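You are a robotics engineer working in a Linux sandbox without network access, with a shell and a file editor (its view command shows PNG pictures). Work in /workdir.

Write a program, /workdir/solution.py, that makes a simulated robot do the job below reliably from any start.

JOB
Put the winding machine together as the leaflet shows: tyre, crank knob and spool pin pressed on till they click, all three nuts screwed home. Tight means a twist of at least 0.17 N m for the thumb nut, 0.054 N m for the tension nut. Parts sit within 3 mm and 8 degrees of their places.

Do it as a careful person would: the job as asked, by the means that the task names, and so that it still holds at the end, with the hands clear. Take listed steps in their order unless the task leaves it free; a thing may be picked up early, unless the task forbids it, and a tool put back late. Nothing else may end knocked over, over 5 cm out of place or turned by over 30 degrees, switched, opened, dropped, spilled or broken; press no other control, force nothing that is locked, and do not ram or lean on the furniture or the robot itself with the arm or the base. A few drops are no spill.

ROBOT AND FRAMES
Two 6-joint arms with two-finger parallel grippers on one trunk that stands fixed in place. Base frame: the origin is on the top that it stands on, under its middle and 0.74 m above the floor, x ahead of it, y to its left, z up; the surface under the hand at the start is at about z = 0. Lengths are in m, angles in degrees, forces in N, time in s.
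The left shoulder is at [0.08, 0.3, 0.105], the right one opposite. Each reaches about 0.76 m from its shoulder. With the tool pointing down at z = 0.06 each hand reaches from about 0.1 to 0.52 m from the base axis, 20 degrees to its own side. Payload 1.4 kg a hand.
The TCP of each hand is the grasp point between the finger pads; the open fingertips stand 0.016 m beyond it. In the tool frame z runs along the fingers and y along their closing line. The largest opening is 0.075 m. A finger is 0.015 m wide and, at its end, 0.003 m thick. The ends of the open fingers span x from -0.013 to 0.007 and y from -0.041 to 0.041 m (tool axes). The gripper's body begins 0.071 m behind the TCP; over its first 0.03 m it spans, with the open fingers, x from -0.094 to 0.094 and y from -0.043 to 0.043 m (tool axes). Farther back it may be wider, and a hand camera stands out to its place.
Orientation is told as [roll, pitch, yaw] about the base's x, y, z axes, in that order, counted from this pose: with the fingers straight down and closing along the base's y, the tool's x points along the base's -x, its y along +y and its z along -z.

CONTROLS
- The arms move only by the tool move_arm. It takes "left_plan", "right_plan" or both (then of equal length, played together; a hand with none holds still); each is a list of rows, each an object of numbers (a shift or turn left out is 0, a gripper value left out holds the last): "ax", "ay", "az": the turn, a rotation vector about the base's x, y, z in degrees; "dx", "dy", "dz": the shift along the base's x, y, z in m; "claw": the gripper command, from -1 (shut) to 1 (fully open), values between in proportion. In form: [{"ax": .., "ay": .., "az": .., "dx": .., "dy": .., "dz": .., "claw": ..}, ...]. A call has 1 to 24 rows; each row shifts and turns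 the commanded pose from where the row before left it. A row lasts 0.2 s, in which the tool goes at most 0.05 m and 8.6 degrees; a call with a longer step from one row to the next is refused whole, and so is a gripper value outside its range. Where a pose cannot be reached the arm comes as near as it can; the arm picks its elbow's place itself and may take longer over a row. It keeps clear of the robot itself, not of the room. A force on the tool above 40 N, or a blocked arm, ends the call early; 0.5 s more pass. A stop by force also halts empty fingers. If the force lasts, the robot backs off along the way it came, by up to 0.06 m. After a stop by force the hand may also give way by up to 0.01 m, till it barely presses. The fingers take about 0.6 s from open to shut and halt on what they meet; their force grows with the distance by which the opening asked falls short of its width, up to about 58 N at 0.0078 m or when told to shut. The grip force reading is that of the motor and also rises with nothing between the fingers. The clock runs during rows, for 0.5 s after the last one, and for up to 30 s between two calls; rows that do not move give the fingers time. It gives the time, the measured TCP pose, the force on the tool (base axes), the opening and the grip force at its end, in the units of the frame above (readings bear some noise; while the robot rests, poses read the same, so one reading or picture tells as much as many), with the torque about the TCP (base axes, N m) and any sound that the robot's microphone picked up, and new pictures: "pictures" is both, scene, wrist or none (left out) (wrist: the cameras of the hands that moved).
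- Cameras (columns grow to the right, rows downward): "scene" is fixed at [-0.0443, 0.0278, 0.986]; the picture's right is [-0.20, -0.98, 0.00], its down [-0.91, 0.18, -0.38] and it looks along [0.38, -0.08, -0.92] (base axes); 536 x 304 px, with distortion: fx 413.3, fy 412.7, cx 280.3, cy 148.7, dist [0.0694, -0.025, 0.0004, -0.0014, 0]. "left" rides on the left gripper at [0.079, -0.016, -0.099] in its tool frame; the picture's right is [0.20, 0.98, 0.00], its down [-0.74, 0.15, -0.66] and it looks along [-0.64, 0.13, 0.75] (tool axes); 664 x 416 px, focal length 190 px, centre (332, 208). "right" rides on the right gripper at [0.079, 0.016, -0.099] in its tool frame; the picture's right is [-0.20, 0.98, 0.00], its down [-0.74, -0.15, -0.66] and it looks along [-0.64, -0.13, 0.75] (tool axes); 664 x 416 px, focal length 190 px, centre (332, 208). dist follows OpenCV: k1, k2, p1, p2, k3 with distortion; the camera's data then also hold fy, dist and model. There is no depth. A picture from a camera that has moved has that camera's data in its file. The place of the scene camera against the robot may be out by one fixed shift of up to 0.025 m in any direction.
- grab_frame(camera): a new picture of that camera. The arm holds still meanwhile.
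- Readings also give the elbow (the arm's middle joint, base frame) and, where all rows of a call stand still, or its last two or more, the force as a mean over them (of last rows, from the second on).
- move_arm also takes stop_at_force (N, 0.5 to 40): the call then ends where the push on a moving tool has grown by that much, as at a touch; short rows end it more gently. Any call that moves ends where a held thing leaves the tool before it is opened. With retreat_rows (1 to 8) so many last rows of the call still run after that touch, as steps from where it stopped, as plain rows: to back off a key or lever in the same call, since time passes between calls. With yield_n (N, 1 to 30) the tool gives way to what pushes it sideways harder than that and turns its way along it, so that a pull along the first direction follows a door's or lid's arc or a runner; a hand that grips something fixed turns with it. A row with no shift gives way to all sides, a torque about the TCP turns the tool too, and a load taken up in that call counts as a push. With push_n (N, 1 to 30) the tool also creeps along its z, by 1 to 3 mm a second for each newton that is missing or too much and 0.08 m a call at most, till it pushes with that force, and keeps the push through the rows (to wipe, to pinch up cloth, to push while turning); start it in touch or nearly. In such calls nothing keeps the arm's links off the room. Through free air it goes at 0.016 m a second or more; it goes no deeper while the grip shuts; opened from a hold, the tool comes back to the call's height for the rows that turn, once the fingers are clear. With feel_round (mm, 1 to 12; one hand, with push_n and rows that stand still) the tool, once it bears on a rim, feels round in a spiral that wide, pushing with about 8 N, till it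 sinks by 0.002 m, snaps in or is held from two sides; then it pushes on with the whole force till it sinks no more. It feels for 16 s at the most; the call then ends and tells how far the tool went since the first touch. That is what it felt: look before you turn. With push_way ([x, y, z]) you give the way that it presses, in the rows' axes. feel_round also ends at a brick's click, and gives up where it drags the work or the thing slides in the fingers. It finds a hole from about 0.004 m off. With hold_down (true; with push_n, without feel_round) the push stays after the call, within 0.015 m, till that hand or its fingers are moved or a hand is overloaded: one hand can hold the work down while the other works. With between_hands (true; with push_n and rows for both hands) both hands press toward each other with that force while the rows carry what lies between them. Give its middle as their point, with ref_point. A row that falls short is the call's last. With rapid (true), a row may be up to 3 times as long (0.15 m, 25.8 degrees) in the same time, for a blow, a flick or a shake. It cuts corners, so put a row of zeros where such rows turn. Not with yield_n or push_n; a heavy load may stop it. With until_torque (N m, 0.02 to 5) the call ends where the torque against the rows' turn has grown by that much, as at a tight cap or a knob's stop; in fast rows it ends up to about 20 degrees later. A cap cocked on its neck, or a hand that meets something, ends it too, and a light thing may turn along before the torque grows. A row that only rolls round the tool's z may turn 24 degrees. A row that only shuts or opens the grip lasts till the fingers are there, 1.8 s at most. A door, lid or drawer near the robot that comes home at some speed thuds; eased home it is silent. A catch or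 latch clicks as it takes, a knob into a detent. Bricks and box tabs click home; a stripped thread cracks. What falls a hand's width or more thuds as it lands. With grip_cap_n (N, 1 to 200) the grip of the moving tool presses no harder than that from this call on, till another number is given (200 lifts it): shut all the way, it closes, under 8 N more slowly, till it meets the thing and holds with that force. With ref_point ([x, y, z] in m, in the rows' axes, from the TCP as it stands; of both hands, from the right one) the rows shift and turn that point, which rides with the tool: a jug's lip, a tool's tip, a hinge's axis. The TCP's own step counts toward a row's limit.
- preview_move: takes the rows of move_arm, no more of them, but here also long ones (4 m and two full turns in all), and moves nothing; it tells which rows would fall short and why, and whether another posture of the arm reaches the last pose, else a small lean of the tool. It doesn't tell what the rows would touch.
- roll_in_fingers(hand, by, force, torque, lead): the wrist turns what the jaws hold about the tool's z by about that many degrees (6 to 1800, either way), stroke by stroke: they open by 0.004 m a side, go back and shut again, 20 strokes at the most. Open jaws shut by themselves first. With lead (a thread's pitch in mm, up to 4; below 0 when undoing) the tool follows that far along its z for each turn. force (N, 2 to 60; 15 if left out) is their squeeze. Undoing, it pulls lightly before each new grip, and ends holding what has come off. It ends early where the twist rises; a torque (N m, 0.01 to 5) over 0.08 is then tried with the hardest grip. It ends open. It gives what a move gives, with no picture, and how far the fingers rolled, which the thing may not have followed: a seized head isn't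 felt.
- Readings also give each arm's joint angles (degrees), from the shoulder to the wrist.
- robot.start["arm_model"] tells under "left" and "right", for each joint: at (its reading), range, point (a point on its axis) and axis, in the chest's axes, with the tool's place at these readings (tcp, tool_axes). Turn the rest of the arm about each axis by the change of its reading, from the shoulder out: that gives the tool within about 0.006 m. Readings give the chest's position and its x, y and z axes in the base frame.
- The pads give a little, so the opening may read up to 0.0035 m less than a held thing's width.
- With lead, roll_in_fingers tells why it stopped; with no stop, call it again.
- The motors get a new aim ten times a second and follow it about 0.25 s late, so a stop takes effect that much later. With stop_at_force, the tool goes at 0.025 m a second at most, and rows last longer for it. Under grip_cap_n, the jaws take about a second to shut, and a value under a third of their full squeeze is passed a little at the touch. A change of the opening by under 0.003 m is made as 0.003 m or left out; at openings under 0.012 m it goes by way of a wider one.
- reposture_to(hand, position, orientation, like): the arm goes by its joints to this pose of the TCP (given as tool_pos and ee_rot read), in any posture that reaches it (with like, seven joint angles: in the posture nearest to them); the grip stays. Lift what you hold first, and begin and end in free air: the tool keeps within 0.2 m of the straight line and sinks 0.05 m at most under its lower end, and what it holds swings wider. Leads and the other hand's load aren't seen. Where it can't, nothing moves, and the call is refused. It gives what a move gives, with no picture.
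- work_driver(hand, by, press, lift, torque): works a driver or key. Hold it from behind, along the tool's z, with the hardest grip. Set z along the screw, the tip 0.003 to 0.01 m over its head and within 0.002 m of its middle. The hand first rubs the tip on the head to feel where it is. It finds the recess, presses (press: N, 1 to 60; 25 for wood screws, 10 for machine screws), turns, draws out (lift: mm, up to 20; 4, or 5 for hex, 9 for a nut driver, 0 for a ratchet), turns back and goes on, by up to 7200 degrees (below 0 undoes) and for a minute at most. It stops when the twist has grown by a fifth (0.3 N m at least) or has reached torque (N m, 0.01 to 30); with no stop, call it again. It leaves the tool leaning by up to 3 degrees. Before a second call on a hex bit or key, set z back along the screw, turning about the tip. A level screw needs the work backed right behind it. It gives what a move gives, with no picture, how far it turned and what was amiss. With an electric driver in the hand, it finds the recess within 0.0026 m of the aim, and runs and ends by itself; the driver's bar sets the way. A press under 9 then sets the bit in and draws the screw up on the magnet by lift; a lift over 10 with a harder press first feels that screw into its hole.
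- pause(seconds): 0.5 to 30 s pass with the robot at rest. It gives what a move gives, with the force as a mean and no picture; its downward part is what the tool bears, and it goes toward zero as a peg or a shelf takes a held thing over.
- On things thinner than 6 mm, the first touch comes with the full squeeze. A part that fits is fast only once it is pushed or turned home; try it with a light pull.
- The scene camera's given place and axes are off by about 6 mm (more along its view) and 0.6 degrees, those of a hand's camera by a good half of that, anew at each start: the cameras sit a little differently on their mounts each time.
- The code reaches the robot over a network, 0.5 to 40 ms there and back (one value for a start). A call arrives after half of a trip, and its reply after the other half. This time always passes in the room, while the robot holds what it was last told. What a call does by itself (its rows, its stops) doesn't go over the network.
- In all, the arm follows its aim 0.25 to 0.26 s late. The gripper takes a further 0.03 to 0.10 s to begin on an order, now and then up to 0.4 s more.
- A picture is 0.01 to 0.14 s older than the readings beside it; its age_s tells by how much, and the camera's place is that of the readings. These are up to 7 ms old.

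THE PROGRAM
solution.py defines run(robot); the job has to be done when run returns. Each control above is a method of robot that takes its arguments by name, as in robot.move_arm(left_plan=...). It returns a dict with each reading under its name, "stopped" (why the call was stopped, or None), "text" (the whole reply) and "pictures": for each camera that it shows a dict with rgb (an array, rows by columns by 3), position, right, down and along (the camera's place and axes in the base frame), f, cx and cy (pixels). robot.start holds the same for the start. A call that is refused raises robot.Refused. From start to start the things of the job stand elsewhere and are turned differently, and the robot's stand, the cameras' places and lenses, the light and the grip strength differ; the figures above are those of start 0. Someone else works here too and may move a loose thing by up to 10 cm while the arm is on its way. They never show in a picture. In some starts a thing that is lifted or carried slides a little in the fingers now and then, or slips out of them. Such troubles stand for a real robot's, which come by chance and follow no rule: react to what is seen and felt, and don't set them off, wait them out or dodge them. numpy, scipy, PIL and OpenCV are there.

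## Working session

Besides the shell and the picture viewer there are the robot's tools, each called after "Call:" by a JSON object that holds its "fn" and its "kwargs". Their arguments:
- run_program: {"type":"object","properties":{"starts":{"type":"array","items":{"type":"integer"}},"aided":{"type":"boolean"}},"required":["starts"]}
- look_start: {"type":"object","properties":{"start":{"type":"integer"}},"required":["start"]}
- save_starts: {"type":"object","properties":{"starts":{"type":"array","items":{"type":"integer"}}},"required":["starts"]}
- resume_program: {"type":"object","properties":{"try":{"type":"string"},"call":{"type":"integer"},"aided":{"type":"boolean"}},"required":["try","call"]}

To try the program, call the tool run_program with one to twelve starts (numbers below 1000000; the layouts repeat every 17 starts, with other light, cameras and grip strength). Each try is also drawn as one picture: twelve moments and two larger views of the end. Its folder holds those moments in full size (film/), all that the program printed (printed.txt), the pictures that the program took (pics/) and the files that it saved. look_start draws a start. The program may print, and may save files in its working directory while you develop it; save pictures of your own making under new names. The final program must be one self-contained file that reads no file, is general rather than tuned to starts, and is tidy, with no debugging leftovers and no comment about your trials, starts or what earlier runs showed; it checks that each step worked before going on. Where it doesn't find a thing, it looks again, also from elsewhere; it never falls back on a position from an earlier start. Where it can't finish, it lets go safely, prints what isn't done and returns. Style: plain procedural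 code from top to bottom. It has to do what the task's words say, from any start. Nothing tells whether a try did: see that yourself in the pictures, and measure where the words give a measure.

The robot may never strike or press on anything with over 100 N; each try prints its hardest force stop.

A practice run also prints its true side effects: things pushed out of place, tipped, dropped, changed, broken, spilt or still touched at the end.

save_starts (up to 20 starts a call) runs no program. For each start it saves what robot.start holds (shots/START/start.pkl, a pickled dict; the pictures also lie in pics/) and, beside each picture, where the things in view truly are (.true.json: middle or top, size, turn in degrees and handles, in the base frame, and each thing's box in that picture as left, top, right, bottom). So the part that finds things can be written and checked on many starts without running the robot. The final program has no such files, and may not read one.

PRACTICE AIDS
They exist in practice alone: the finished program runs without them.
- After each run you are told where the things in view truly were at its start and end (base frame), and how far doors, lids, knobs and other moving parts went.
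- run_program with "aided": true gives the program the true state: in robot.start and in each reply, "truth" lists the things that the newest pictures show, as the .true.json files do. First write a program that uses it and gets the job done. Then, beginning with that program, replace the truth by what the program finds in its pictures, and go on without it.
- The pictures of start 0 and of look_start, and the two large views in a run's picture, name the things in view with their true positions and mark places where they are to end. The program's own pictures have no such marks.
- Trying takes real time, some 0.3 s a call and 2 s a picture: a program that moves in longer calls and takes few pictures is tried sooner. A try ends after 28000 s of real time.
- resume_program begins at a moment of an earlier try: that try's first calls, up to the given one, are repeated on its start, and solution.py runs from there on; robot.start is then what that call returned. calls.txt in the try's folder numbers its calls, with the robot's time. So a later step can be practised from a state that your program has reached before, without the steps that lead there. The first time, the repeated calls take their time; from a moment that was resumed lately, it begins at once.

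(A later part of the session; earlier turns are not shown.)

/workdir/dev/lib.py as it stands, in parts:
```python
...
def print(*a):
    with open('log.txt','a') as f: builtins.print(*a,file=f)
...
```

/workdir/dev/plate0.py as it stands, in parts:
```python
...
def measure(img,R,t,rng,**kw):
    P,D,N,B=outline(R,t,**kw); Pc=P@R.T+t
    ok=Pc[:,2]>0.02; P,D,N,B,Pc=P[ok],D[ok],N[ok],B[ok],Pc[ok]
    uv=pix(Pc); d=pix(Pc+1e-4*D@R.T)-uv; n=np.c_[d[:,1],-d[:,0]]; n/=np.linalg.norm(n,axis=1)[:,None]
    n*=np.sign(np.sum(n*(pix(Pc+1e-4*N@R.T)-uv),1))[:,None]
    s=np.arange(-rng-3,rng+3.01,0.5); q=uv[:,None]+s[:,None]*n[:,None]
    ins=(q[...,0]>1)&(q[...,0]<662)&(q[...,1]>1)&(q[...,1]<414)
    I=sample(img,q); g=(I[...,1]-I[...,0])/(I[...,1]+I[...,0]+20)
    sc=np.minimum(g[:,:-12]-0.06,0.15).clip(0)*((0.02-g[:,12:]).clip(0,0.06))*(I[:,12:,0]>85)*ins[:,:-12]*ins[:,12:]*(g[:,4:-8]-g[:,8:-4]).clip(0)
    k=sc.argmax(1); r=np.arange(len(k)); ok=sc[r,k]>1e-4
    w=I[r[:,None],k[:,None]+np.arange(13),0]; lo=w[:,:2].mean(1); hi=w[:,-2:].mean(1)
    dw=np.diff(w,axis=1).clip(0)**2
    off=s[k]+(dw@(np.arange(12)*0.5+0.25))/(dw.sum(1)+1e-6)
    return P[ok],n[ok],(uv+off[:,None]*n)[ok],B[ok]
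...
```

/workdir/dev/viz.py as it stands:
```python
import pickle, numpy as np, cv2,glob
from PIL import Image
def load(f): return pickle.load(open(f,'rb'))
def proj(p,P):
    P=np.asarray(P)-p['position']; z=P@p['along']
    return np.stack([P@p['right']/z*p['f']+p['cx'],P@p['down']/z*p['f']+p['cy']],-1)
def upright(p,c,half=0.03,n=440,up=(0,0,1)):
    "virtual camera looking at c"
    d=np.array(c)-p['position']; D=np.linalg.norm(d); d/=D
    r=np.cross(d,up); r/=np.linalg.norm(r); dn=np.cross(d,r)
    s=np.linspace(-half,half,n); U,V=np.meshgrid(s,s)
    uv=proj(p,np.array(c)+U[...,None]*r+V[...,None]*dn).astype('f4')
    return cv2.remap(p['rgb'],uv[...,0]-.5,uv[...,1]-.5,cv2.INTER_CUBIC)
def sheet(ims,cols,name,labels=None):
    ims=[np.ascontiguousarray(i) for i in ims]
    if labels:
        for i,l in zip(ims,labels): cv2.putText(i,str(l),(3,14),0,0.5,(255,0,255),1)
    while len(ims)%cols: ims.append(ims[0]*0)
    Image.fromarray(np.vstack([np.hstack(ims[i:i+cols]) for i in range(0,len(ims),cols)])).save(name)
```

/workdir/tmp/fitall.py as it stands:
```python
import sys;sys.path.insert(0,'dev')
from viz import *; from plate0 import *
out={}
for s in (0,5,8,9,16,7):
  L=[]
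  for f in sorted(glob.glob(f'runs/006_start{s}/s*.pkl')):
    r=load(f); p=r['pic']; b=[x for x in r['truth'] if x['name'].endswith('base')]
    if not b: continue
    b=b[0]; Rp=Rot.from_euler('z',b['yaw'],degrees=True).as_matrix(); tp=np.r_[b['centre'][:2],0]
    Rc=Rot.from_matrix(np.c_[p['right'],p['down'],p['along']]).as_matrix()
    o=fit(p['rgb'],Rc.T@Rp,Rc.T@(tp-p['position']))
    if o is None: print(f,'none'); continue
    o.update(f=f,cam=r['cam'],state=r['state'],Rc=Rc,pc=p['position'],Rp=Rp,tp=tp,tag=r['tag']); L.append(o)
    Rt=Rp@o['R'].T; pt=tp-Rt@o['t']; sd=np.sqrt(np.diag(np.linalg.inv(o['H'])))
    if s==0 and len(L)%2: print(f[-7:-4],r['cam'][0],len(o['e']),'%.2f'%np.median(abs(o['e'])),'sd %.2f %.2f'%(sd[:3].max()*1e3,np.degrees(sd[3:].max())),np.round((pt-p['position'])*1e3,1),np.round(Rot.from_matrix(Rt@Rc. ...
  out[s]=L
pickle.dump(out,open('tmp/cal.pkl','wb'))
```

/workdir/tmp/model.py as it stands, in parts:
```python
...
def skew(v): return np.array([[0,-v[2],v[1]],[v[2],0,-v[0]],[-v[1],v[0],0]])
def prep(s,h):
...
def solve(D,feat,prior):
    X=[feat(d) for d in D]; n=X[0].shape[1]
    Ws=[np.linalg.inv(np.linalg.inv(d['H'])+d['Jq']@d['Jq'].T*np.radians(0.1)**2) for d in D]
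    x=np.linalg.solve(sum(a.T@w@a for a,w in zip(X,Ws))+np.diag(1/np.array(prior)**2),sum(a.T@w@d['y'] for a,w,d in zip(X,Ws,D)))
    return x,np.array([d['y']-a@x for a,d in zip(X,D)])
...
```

View /workdir/tmp/a.png

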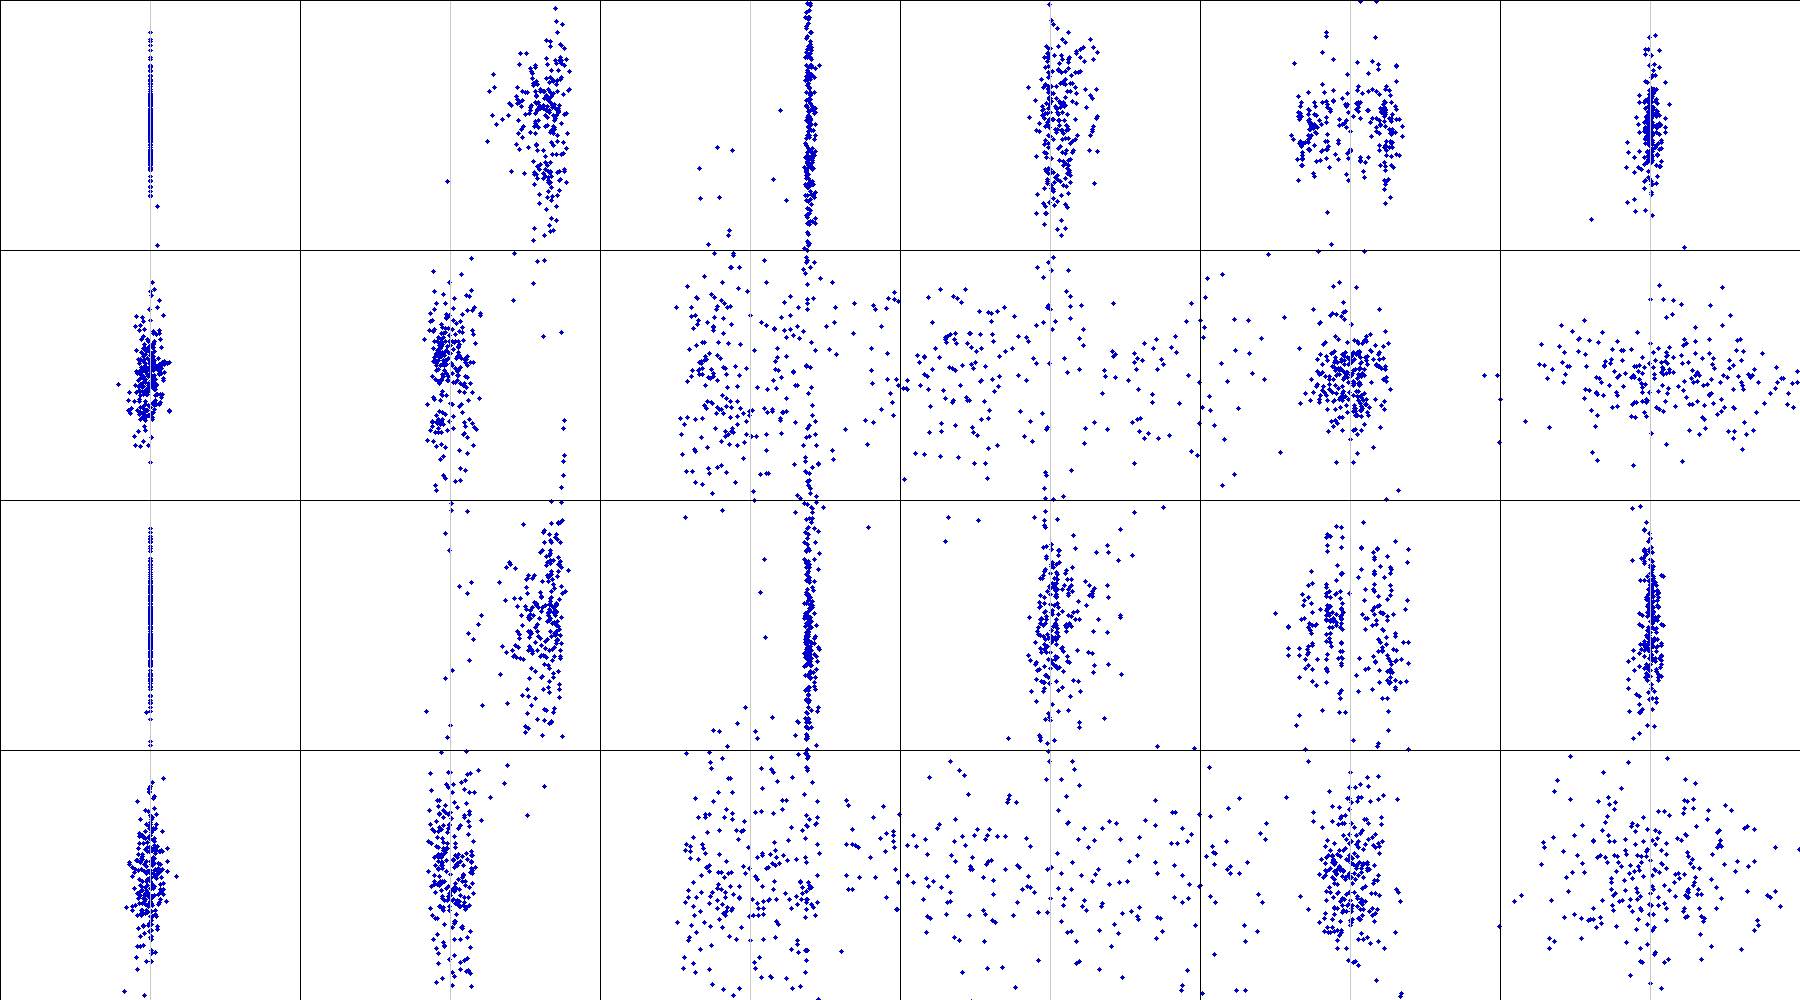

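```bash
cd /workdir; cat > tmp/ba.py <<'E'
import sys;sys.path.insert(0,'dev')
from viz import *; from plate0 import *
np.set_printoptions(precision=3,suppress=True,linewidth=200)
cal=load('tmp/cal.pkl')
def extra(o):
    P,n,B=o['P'],o['n'],o['B']; Pc=P@o['R'].T+o['t']; Jm=jac(Pc,n,0); g=Jm[:,:3]@o['R']
    xs=abs(P[:,0])>0.101; ys=~xs
    out=g[:,0]*np.sign(P[:,0])*xs+g[:,1]*np.sign(P[:,1])*ys
    uv=pix(Pc)-C; r2=(uv**2).sum(1)/F**2; rad=(uv*n).sum(1)
    X=np.c_[out*ys*1e-3,g[:,2]*(B>0)*1e-3,out*(B==1)*1e-3,out*(B==0)*1e-3,np.ones(len(P)),rad/F,rad*r2*0.01,n[:,0],n[:,1]]
    return Jm,X
print('dW dT d(B1) d(B0) px df k1% cx cy')
for s in cal:
  for h in('left','right'):
    Hs=0;bs=0;es=[]
    for o in cal[s]:
        if o['cam']!=h: continue
        Jm,X=extra(o); w=1/(1+(o['e']/0.3)**2)**2
        A=np.c_[Jm,X]; H=A.T@(A*w[:,None]); b=A.T@(w*o['e'])
        K=np.linalg.solve(H[:6,:6]+1e-3*np.eye(6),H[:6,6:]); Hs=Hs+H[6:,6:]-H[6:,:6]@K; bs=bs+b[6:]-K.T@b[:6]; es.append(np.median(abs(o['e'])))
    print(s,h[0],np.linalg.solve(Hs+0.01*np.eye(len(bs)),bs),'%.2f %.2f'%(np.median(es),max(es)),np.bincount(np.concatenate([o['B'] for o in cal[s]])))
print(np.sqrt(np.diag(np.linalg.inv(Hs)))*0.15)
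E
python3 tmp/ba.py
```

```text
dW dT d(B1) d(B0) px df k1% cx cy
0 l [ 0.331  0.082 -0.274 -0.383 -0.404  0.941  0.109 -0.081 -0.008] 0.10 0.16 [ 4648 16250  1703]
0 r [ 0.287 -0.572 -0.529 -0.725 -0.095 -0.03   0.036 -0.073 -0.345] 0.11 0.16 [ 4648 16250  1703]
5 l [ 0.223 -0.297 -0.336 -0.676 -0.113 -0.425 -0.047 -0.228 -0.53 ] 0.10 0.15 [ 3903 16276  1618]
5 r [ 0.32  -0.382 -0.539 -0.552 -0.106 -0.356  0.073  0.116 -0.378] 0.11 0.19 [ 3903 16276  1618]
8 l [ 0.039  2.404  0.154 -0.237 -0.292  1.06   0.025 -0.272  0.534] 0.12 0.17 [ 3007 17431  1529]
8 r [ 0.013 -2.168  0.005 -0.042  0.032 -0.045 -0.064 -0.185  0.261] 0.12 0.20 [ 3007 17431  1529]
9 l [ 0.272  1.875 -0.081 -0.316 -0.326  1.272  0.005 -0.194  0.432] 0.12 0.19 [ 4620 16611  1667]
9 r [ 0.092  0.723 -0.107 -0.471 -0.097  0.48  -0.022 -0.306  0.382] 0.13 0.17 [ 4620 16611  1667]
16 l [ 0.147  1.167 -0.007 -0.45  -0.042 -0.426 -0.202  0.049  0.09 ] 0.11 0.18 [ 3353 17411  1578]
16 r [ 0.367  0.491 -0.433 -0.656  0.03  -0.097  0.017  0.387 -0.162] 0.11 0.24 [ 3353 17411  1578]
7 l [ 0.144  1.167  0.149 -0.026 -0.284  0.601  0.009 -0.064  0.229] 0.10 0.14 [ 3988 17957  1127]
7 r [ 0.547  0.018 -0.814 -1.113 -0.362  1.001  0.015  0.058  0.284] 0.11 0.17 [ 3988 17957  1127]
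[0.056 0.27  0.089 0.105 0.087 0.272 0.025 0.034 0.16 ]
```

```bash
cd /workdir; sed -i 's|w=I\[r\[:,None\],k\[:,None\]+np.arange(13),0\];|w=sample(img[...,0]**2.2,q)[r[:,None],k[:,None]+np.arange(13)];|' dev/plate0.py; python3 tmp/fitall.py >/dev/null; python3 tmp/ba.py | cut -c1-85; cat > tmp/m2.py <<'E'
import sys;sys.path.insert(0,'tmp')
from model import *
base=lambda d:np.c_[d['Jq'],d['Jm'],d['Jp']]; pb=[0.05]*6+[0.004]*3+[0.01]*3+[0.0004]*2+[0.005]
M={'base':(base,pb),
 'gain':(lambda d:np.c_[base(d),d['Jq']*(d['q']-d['qm'])],pb+[0.03]*6),
 'tau':(lambda d:np.c_[base(d),d['Jq']*d['tau']],pb+[0.01]*6),
 'stau':(lambda d:np.c_[base(d),d['Jq']*np.tanh(d['tau']/0.05)],pb+[0.01]*6),
 'dir':(lambda d:np.c_[base(d),d['Jq']*d['dir']],pb+[0.01]*6),
 'tf':(lambda d:np.c_[base(d),d['Jq']*np.tanh(d['tf']/[1,1,1,.3,.3,.1])],pb+[0.01]*6),
 'root':(lambda d:np.c_[base(d),np.block([[np.eye(3),-skew(d['o']['pc'])],[np.zeros((3,3)),np.eye(3)]])],pb+[0.005]*3+[0.02]*3),
}
for k in (1,2,3,4,6): M['h%d'%k]=(lambda d,k=k:np.c_[base(d),d['Jq']*np.sin(k*d['q']),d['Jq']*np.cos(k*d['q'])],pb+[0.01]*12)
res={k:[] for k in M}; small=[]
for s in cal:
    for h in('left','right'):
        D=prep(s,h); qm=np.mean([d['q'] for d in D],0)
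        for i,d in enumerate(D): d['qm']=qm; d['dir']=np.sign(d['q']-D[i-1]['q']) if d['tag']=='cal' else D[i-1]['dir']
        for k,(f,p) in M.items():
            x,r=solve(D,f,p); res[k].append(r)
            if k=='base': small+=[r[i]-r[i-1] for i,d in enumerate(D) if d['tag']=='small']
            if k in sys.argv: print(s,h[0],np.degrees(x[:6]),x[6:9]*1e3,np.degrees(x[15:]))
for k in M:
    r=np.concatenate(res[k]); print(k,1.48*np.median(abs(r[:,:3]),0)*1e3,np.degrees(1.48*np.median(abs(r[:,3:]),0)))
r=np.array(small); print('small',1.48*np.median(abs(r[:,:3]),0)*1e3,np.degrees(1.48*np.median(abs(r[:,3:]),0)))
E
python3 tmp/m2.py
```

```text
dW dT d(B1) d(B0) px df k1% cx cy
0 l [ 0.301 -0.231 -0.203 -0.262 -0.297  0.584  0.111 -0.117 -0.318] 0.11 0.18 [ 4640
0 r [ 0.257 -0.261 -0.424 -0.645 -0.026  0.027  0.048 -0.102 -0.328] 0.12 0.18 [ 4640
5 l [ 0.153  0.05  -0.151 -0.472 -0.034 -0.243 -0.028 -0.193 -0.346] 0.10 0.14 [ 3907
5 r [ 0.278 -0.127 -0.464 -0.499  0.082 -0.409  0.085  0.024 -0.408] 0.10 0.22 [ 3907
8 l [ 0.081  2.546  0.132 -0.305 -0.274  1.204  0.039 -0.225  0.591] 0.14 0.20 [ 3003
8 r [ 0.005 -1.638  0.006 -0.127  0.092  0.199 -0.052 -0.178  0.389] 0.14 0.21 [ 3003
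9 l [ 0.189  1.72  -0.005 -0.211 -0.149  0.978 -0.005 -0.187  0.359] 0.14 0.19 [ 4620
9 r [ 0.063  0.709 -0.066 -0.43   0.026  0.301 -0.037 -0.273  0.264] 0.13 0.17 [ 4620
16 l [ 0.096  1.345  0.082 -0.324  0.128 -0.608 -0.188 -0.025 -0.046] 0.12 0.17 [ 325
16 r [ 0.375  0.607 -0.404 -0.66   0.088 -0.051  0.005  0.297 -0.149] 0.12 0.24 [ 325
7 l [ 0.125  1.21   0.193  0.017 -0.156  0.632  0.009 -0.05   0.223] 0.12 0.15 [ 3986
7 r [ 0.435  0.073 -0.602 -0.91  -0.214  0.786  0.042  0.054  0.098] 0.12 0.17 [ 3986
[0.058 0.267 0.091 0.107 0.092 0.282 0.025 0.036 0.165]
base [1.29 1.3  1.06] [0.35 0.28 0.22]
gain [1.39 1.33 0.95] [0.35 0.27 0.22]
tau [1.31 1.38 0.88] [0.32 0.26 0.21]
stau [1.31 1.3  1.12] [0.33 0.26 0.21]
dir [1.36 1.38 1.01] [0.33 0.25 0.19]
tf [1.33 1.32 1.01] [0.35 0.27 0.22]
root [1.24 1.19 0.64] [0.3  0.26 0.21]
h1 [1.36 1.32 0.92] [0.35 0.27 0.21]
h2 [1.32 1.29 0.92] [0.35 0.26 0.21]
h3 [1.35 1.25 0.94] [0.35 0.26 0.21]
h4 [1.33 1.27 0.93] [0.36 0.27 0.21]
h6 [1.35 1.33 0.93] [0.35 0.25 0.21]
small [1.08 1.03 0.38] [0.2  0.14 0.22]
```

```bash
cd /workdir; cat > tmp/m3.py <<'E'
import sys;sys.path.insert(0,'tmp')
from model import *
base=lambda d:np.c_[d['Jq'],d['Jm'],d['Jp'],np.block([[np.eye(3),-skew(d['o']['pc'])],[np.zeros((3,3)),np.eye(3)]])]; pb=[0.05]*6+[0.004]*3+[0.01]*3+[0.0004]*2+[0.005]+[0.005]*3+[0.02]*3
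for s,h in((0,'left'),(5,'right')):
    D=prep(s,h); x,r=solve(D,base,pb); print(np.degrees(x[:6]),x[6:9]*1e3,x[15:18]*1e3,np.degrees(x[18:]))
    for i,(d,e) in enumerate(zip(D,r)):
        if i>25: break
        print(d['tag'][0],'tcp',(e[:3]+np.cross(e[3:],d['lever']))*1e3,'plate',(e[:3]+np.cross(e[3:],d['o']['tp']-d['o']['pc']))*1e3,'rot',np.degrees(e[3:]),'q',np.degrees(np.linalg.solve(d['Jq'],e)),np.sign(d['q']-D[i-1]['q']).astype(int))
E
python3 tmp/m3.py
```

```text
[ 1.4   0.75 -0.23 -2.67 -0.2   0.68] [-3.5  -0.14  2.21] [-5.91  1.21 -3.66] [ 0.41 -0.74  1.47]
c tcp [-0.    0.1  -0.32] plate [ 0.09  0.49 -0.31] rot [ 0.18 -0.05  0.6 ] q [ 0.02  0.21 -0.21  0.17  0.2   0.6 ] [ 1  1 -1 -1  1 -1]
c tcp [ 0.04 -1.01 -0.01] plate [-0.08 -0.89  0.02] rot [ 0.01  0.04 -0.13] q [ 0.08  0.25 -0.38  0.18 -0.03 -0.05] [-1  1 -1  1 -1 -1]
c tcp [-0.08  0.02 -0.04] plate [-0.71  0.38 -0.09] rot [ 0.13  0.22 -0.16] q [-0.05  0.19 -0.27  0.34 -0.13 -0.18] [-1 -1  1 -1 -1 -1]
c tcp [-1.42 -0.79 -0.38] plate [-0.46 -0.46 -0.26] rot [ 0.18 -0.42 -0.25] q [ 0.45 -0.2   0.34 -0.27  0.45  0.17] [ 1  1 -1  1  1  1]
c tcp [0.8  2.78 0.39] plate [-0.27  1.52  0.66] rot [-0.61  0.45 -0.3 ] q [-0.72 -0.54  0.61 -0.14 -0.92 -0.85] [-1 -1  1 -1 -1 -1]
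c tcp [-0.27 -0.14  0.55] plate [-0.22 -0.51  0.54] rot [-0.31 -0.03 -0.44] q [-0.01 -0.23  0.24 -0.26 -0.18 -0.45] [-1  1 -1  1  1  1]
s tcp [0.53 1.33 0.62] plate [-0.1   0.61  0.78] rot [-0.4   0.34 -0.04] q [-0.38 -0.2   0.24 -0.09 -0.51 -0.43] [ 1  1 -1 -1  1  1]
s tcp [-0.25 -0.08  0.56] plate [-0.31 -0.49  0.56] rot [-0.29  0.04 -0.21] q [-0.05 -0.2   0.2  -0.19 -0.23 -0.26] [-1 -1  1 -1 -1 -1]
c tcp [ 0.68  0.24 -0.07] plate [ 0.28  0.05 -0.1 ] rot [-0.11  0.21  0.07] q [-0.2   0.04 -0.09  0.   -0.24 -0.13] [ 1 -1  1 -1  1 -1]
c tcp [ 0.86 -0.27 -0.27] plate [ 0.66  0.07 -0.3 ] rot [ 0.17  0.09 -0.12] q [-0.06  0.4  -0.51  0.3   0.03 -0.18] [-1 -1  1  1 -1  1]
c tcp [ 1.34  0.67 -0.05] plate [ 0.8   0.73 -0.33] rot [-0.01  0.25  0.07] q [-0.4   0.08 -0.1   0.03 -0.27 -0.3 ] [ 1 -1  1 -1  1 -1]
c tcp [-0.07 -0.3   0.51] plate [-0.08 -0.33  0.51] rot [-0.01  0.   -0.01] q [ 0.03  0.04 -0.18  0.13 -0.01  0.02] [-1  1 -1  1 -1 -1]
c tcp [ 0.42  0.12 -0.55] plate [ 0.48  0.56 -0.57] rot [ 0.16 -0.02  0.12] q [-0.04  0.17 -0.07  0.05  0.09  0.08] [ 1 -1  1 -1  1 -1]
c tcp [-0.11  1.41  0.57] plate [-0.26  0.8   0.62] rot [-0.41  0.07 -0.34] q [-0.28 -0.47  0.62 -0.39 -0.43 -0.56] [-1  1 -1 -1 -1  1]
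s tcp [0.35 1.19 0.07] plate [0.17 0.76 0.13] rot [-0.23  0.09 -0.08] q [-0.26 -0.23  0.36 -0.23 -0.28 -0.3 ] [-1 -1  1 -1 -1  1]
s tcp [-0.95  0.21  0.27] plate [-1.02 -0.18  0.3 ] rot [-0.25  0.03 -0.17] q [-0.02 -0.33  0.45 -0.26 -0.23 -0.16] [-1 -1  1 -1 -1 -1]
c tcp [-0.77  0.83 -0.02] plate [-0.83  1.32 -0.2 ] rot [0.22 0.14 0.3 ] q [ 0.06 -0.01 -0.05  0.32  0.17  0.31] [ 1 -1  1 -1  1 -1]
c tcp [-0.83  0.57 -0.28] plate [ 0.01 -0.09 -0.34] rot [-0.3  -0.33 -0.55] q [ 0.08 -0.7   1.1  -0.85  0.03 -0.47] [-1  1 -1  1 -1  1]
c tcp [ 0.88  0.19 -0.66] plate [ 0.17  0.35 -0.31] rot [0.21 0.39 0.25] q [-0.19  0.53 -0.69  0.58 -0.16  0.11] [ 1 -1  1 -1  1 -1]
c tcp [ 0.62 -0.05 -1.15] plate [ 1.47  0.59 -0.8 ] rot [ 0.31 -0.4  -0.02] q [ 0.13  0.15  0.1  -0.15  0.49  0.13] [ 1  1 -1  1 -1  1]
c tcp [-0.4  -0.49  0.01] plate [-0.68 -0.61  0.06] rot [-0.07  0.07 -0.2 ] q [ 0.06  0.02 -0.03 -0.   -0.11 -0.13] [-1 -1  1 -1 -1  1]
c tcp [1.64 0.31 0.56] plate [1.39 0.41 0.51] rot [0.04 0.11 0.04] q [-0.26  0.31 -0.52  0.31 -0.06 -0.22] [ 1 -1 -1  1 -1  1]
s tcp [ 1.36 -0.3   0.61] plate [0.86 0.04 0.51] rot [0.11 0.24 0.28] q [-0.18  0.47 -0.74  0.52 -0.11  0.09] [ 1 -1  1 -1  1 -1]
s tcp [ 0.7  -0.42  0.63] plate [ 0.17 -0.48  0.56] rot [-0.04  0.24  0.1 ] q [-0.14  0.3  -0.51  0.34 -0.21 -0.04] [-1 -1  1 -1  1  1]
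c tcp [ 1.17  0.3  -0.45] plate [ 0.6   0.48 -0.86] rot [0.07 0.24 0.01] q [-0.34  0.32 -0.17  0.08 -0.24 -0.27] [-1 -1  1 -1 -1 -1]
c tcp [-0.33 -0.5   0.18] plate [ 0.48 -0.27  0.23] rot [ 0.05 -0.25  0.35] q [ 0.15 -0.09  0.06 -0.08  0.22  0.5 ] [ 1  1 -1  1  1 -1]
[-1.49 -0.34  1.5   1.58 -0.26 -2.62] [-4.42  0.05 -4.84] [ 5.87 -1.3  -7.94] [-1.09 -0.55  1.3 ]
c tcp [ 0.63 -0.85  0.88] plate [ 0.81 -0.83  0.89] rot [ 0.02 -0.04 -0.2 ] q [-0.16 -0.12 -0.07  0.14  0.03  0.03] [-1 -1  1 -1 -1 -1]
c tcp [ 1.07 -0.48 -1.07] plate [ 0.25 -0.36 -1.18] rot [ 0.08  0.48 -0.08] q [-0.39  0.17 -0.1   0.05 -0.48 -0.29] [ 1  1 -1  1  1 -1]
c tcp [ 1.34  0.96 -0.24] plate [1.4  1.81 0.06] rot [ 0.58 -0.12  0.23] q [-0.13 -0.09  0.07 -0.42 -0.27 -0.4 ] [-1  1 -1  1 -1  1]
c tcp [ 1.18 -0.02 -0.23] plate [ 1.09  0.25 -0.24] rot [0.14 0.05 0.02] q [-0.21  0.11 -0.07 -0.1  -0.12 -0.22] [ 1 -1  1 -1  1  1]
c tcp [-0.71 -1.08  0.36] plate [-0.41 -1.58  0.36] rot [-0.12 -0.07 -0.24] q [ 0.09 -0.17  0.1   0.2   0.22  0.28] [ 1 -1  1 -1  1 -1]
c tcp [-0.42  1.41  0.1 ] plate [0.07 1.76 0.2 ] rot [ 0.17 -0.25  0.07] q [ 0.22 -0.1   0.08 -0.26  0.07  0.15] [-1  1 -1  1 -1 -1]
s tcp [-0.23  1.21  0.24] plate [0.04 1.64 0.37] rot [ 0.2  -0.16  0.1 ] q [ 0.15 -0.07  0.01 -0.19 -0.02  0.05] [-1  1 -1  1 -1  1]
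s tcp [-0.45  0.94  0.09] plate [-0.57  1.05  0.14] rot [0.06 0.03 0.07] q [ 0.12  0.08 -0.14  0.04 -0.06  0.05] [-1 -1 -1 -1  1 -1]
c tcp [0.36 0.   0.79] plate [-0.47  0.01  1.08] rot [0.12 0.3  0.34] q [-0.1   0.42 -0.74  0.65 -0.28 -0.46] [-1  1  1 -1 -1  1]
c tcp [ 0.57 -0.83 -1.05] plate [-0.12 -0.83 -0.97] rot [-0.01  0.32 -0.07] q [-0.23  0.06  0.12 -0.01 -0.27 -0.15] [ 1  1 -1  1  1 -1]
c tcp [-1.36  0.15 -0.1 ] plate [-1.25  0.1  -0.07] rot [-0.08 -0.08  0.18] q [ 0.26 -0.13  0.14  0.    0.13  0.04] [-1 -1  1 -1  1  1]
c tcp [ 0.37 -0.09 -0.3 ] plate [ 1.01  0.3  -0.11] rot [ 0.28 -0.32 -0.3 ] q [-0.04 -0.42  0.63 -0.61  0.09  0.25] [ 1  1 -1  1  1 -1]
c tcp [ 0.52  0.4  -1.42] plate [ 0.06 -0.42 -1.41] rot [-0.39  0.22 -0.03] q [-0.07  0.55 -0.45  0.33 -0.05 -0.04] [ 1 -1  1 -1  1 -1]
c tcp [-1.4   0.32 -0.72] plate [-0.35  0.58 -0.73] rot [ 0.13 -0.52 -0.  ] q [ 0.3  -0.7   1.16 -0.9   0.3   0.3 ] [-1  1 -1  1 -1  1]
s tcp [-1.53  1.24  0.1 ] plate [-0.16  1.35  0.08] rot [ 0.05 -0.63 -0.1 ] q [ 0.45 -0.54  0.72 -0.62  0.44  0.54] [ 0  0 -1  1  1 -1]
s tcp [-1.29 -0.47 -0.67] plate [ 0.11  0.88 -0.7 ] rot [ 0.62 -0.64  0.23] q [ 0.13 -1.39  2.19 -1.69  0.05 -0.1 ] [-1  1 -1  1  0 -1]
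c tcp [ 0.6  -0.75 -0.58] plate [ 0.54 -0.58 -0.56] rot [ 0.11  0.05 -0.11] q [-0.2  -0.14  0.29 -0.24 -0.11 -0.07] [ 1 -1  1 -1  1 -1]
c tcp [-0.74  2.15 -0.08] plate [ 0.21  1.06 -0.42] rot [-0.4  -0.36  0.05] q [ 0.57  0.21 -0.35  0.08  0.56  0.5 ] [-1  1 -1  1 -1  1]
c tcp [ 0.48 -0.62 -0.05] plate [-0.22 -0.45  0.11] rot [ 0.08  0.37 -0.06] q [-0.29  0.1  -0.18  0.21 -0.38 -0.14] [ 1 -1  1 -1  1 -1]
c tcp [ 1.11 -0.47 -0.5 ] plate [ 0.03 -0.06  0.2 ] rot [0.39 0.45 0.33] q [-0.36  0.15 -0.14  0.02 -0.65 -0.64] [-1  1 -1  1 -1 -1]
c tcp [ 0.38 -0.64 -0.82] plate [-0.09 -1.   -1.4 ] rot [-0.15  0.16  0.02] q [-0.31  0.06  0.08  0.03 -0.22 -0.26] [ 1 -1  1 -1  1  1]
c tcp [0.29 0.5  0.66] plate [0.49 0.65 0.66] rot [ 0.08 -0.11 -0.04] q [ 0.02  0.02 -0.19  0.04  0.05  0.06] [-1  1 -1  1 -1 -1]
s tcp [ 0.67 -0.46  0.16] plate [ 0.85 -0.95  0.24] rot [-0.25 -0.13 -0.26] q [-0.03  0.16 -0.26  0.23  0.26  0.21] [ 1  1 -1  1  1 -1]
s tcp [0.58 0.57 0.02] plate [0.99 0.36 0.09] rot [-0.1  -0.24 -0.12] q [ 0.07  0.17 -0.28  0.05  0.26  0.19] [ 1  1 -1  1  0 -1]
c tcp [ 0.54 -0.75 -0.52] plate [ 0.46 -1.   -0.48] rot [-0.11  0.02 -0.11] q [-0.11  0.02  0.1  -0.01  0.04 -0.  ] [ 1 -1  1 -1  1 -1]
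c tcp [-0.43 -1.59  0.45] plate [-0.69 -0.94  0.31] rot [0.27 0.17 0.31] q [-0.21 -0.44  0.59 -0.25 -0.33 -0.51] [-1  1 -1  1  1  1]
```

```bash
cd /workdir; cat > tmp/m4.py <<'E'
import sys;sys.path.insert(0,'tmp')
from model import *
from scipy.optimize import least_squares
rv=lambda v:Rot.from_rotvec(v).as_matrix()
def run(s,h,use):
    D=prep(s,h); arm=Arm(load(f'shots/{s}/start.pkl'),h)
    for i,d in enumerate(D):
        dq=d['q']-D[i-1]['q']; d['dir']=np.clip((D[i-1]['dir'] if i else 0)+dq/0.004,-1,1)
        d['p'],d['R']=arm.fk(d['q']); o=d['o']
        d['Rm']=d['R'].T@o['Rc']; d['tm']=d['R'].T@(o['pc']-d['p'])
        d['W']=np.linalg.cholesky(np.linalg.inv(np.linalg.inv(d['H'])+d['Jq']@d['Jq'].T*np.radians(0.1)**2)).T
    pr=np.array([0.05]*6+[0.004]*3+[0.01]*3+[0.0004]*2+[0.005]+[(0.005 if 'root' in use else 1e-6)]*3+[(0.02 if 'root' in use else 1e-6)]*3+[0.01 if 'dir' in use else 1e-6]*6+[0.003 if 'tau' in use else 1e-7]*6+[0.02 if 'tool' in use else 1e-7]*3+[1e-7,0.003,0.003,0.003,0.003,0.003]*1)
    if 'stau' not in use: pr[-6:]=1e-7
    def res(z,raw=False):
        x=z*pr; out=[]
        for d in D:
            o=d['o']; p,R=arm.fk(d['q']+x[:6]+x[21:27]*d['dir']+x[27:33]*d['tau']+x[36:42]*np.tanh(d['tau']/0.1))
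            Rr=rv(x[18:21]); p=Rr@p+x[15:18]; R=Rr@R@rv(x[33:36])
            Rc=R@d['Rm']; pc=p+R@d['tm']+Rc@x[6:9]; Rc=Rc@rv(x[9:12])
            Rt=rv([0,0,x[14]])@o['Rp']@o['R'].T; pt=o['tp']+[x[12],x[13],0]-Rt@o['t']
            e=np.r_[pt-pc,Rot.from_matrix(Rt@Rc.T).as_rotvec()]
            out.append(np.r_[e[:3]+np.cross(e[3:],o['tp']-pc),e[3:]] if raw else d['W']@e)
        return np.array(out) if raw else np.r_[np.concatenate(out),z]
    z=least_squares(res,np.zeros(len(pr)),max_nfev=5,method='trf').x; x=z*pr; r=res(z,True)
    print(s,h[0],use,'%.0f'%np.sum(res(z)**2),r[:,:3].std(0)*1e3,np.degrees(r[:,3:].std(0)),end=' ')
    if 'dir' in use: print(np.degrees(x[21:27]),end='')
    if 'tau' in use: print(np.degrees(x[27:33]),end='')
    if 'root' in use: print(x[15:18]*1e3,np.degrees(x[18:21]),end='')
    if 'stau' in use: print(np.degrees(x[36:42]),end='')
    print()
for s,h in((0,'left'),(5,'right'),(9,'left')):
    for use in([],['dir'],['dir','root'],['dir','tau'],['dir','stau']): run(s,h,use)
E
python3 tmp/m4.py
```

```text
0 l [] 1442 [0.94 0.96 1.79] [0.29 0.23 0.3 ] 
0 l ['dir'] 1261 [1.   0.9  1.59] [0.35 0.23 0.23] [-0.05  0.01 -0.22 -0.18 -0.05 -0.13]
0 l ['dir', 'root'] 630 [0.54 0.49 0.43] [0.25 0.19 0.18] [-0.09 -0.05 -0.08 -0.11 -0.06 -0.13][-5.88  0.45 -3.13] [ 0.21 -0.92  1.45]
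0 l ['dir', 'tau'] 1153 [1.05 0.73 1.05] [0.36 0.21 0.24] [-0.04 -0.12 -0.2  -0.17 -0.05 -0.12][ 0.    0.13 -0.47  0.42 -0.03  0.19]
0 l ['dir', 'stau'] 1233 [1.05 0.93 1.61] [0.35 0.21 0.23] [-0.03  0.01 -0.21 -0.15 -0.04 -0.1 ][-0.   -0.    0.01  0.11 -0.01  0.26]
5 r [] 946 [0.92 1.33 1.76] [0.28 0.33 0.18] 
5 r ['dir'] 844 [0.9  0.98 1.51] [0.26 0.32 0.17] [-0.1  -0.02  0.2   0.07  0.   -0.04]
5 r ['dir', 'root'] 425 [0.55 0.65 0.54] [0.25 0.25 0.11] [-0.07  0.01  0.03 -0.05 -0.   -0.08][ 5.87 -0.97 -7.92] [-1.02 -0.64  1.29]
5 r ['dir', 'tau'] 783 [0.81 1.   1.26] [0.27 0.32 0.17] [-0.11  0.05  0.16  0.06  0.01 -0.04][-0.   -0.05  0.63 -0.39  0.05 -0.09]
5 r ['dir', 'stau'] 837 [0.88 0.96 1.52] [0.26 0.31 0.18] [-0.1  -0.03  0.18  0.08  0.01 -0.06][ 0.    0.    0.    0.04  0.05 -0.15]
9 l [] 921 [0.94 0.76 0.87] [0.47 0.36 0.16] 
9 l ['dir'] 881 [0.9  0.58 0.77] [0.46 0.34 0.13] [-0.05 -0.1  -0.05 -0.1  -0.03 -0.01]
9 l ['dir', 'root'] 777 [0.83 0.67 0.62] [0.46 0.35 0.11] [-0.07 -0.09 -0.04 -0.11 -0.09 -0.04][ 2.27  2.09 -1.13] [-0.63 -1.52 -0.4 ]
9 l ['dir', 'tau'] 866 [0.9  0.55 0.78] [0.46 0.34 0.13] [-0.05 -0.1  -0.05 -0.08 -0.04 -0.01][ 0.   -0.01 -0.22  0.28 -0.27  0.14]
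9 l ['dir', 'stau'] 854 [0.91 0.59 0.77] [0.48 0.32 0.14] [-0.04 -0.1  -0.06 -0.07 -0.04 -0.01][-0.    0.    0.    0.12 -0.08  0.16]
```

```bash
cd /workdir
cat > tmp/a.py <<'E'
import sys;sys.path.insert(0,'dev')
from viz import *
ims=[]
for f,(u,v) in (('runs/005_start0/s019.pkl',(130,120)),('runs/005_start0/s019.pkl',(200,150)),('runs/005_start0/s006.pkl',(330,60)),('runs/005_start0/s007.pkl',(420,60)),('runs/005_start0/s019.pkl',(350,90)),('runs/005_start0/s018.pkl',(350,60))):
    r=load(f); im=r['pic']['rgb'][v-60:v+60,u-100:u+100][::-1,::-1]
    ims.append(cv2.resize(im,None,fx=4,fy=4,interpolation=cv2.INTER_CUBIC))
sheet(ims,2,'tmp/a.png')
E
python3 tmp/a.py
```

```text
(no output)
```

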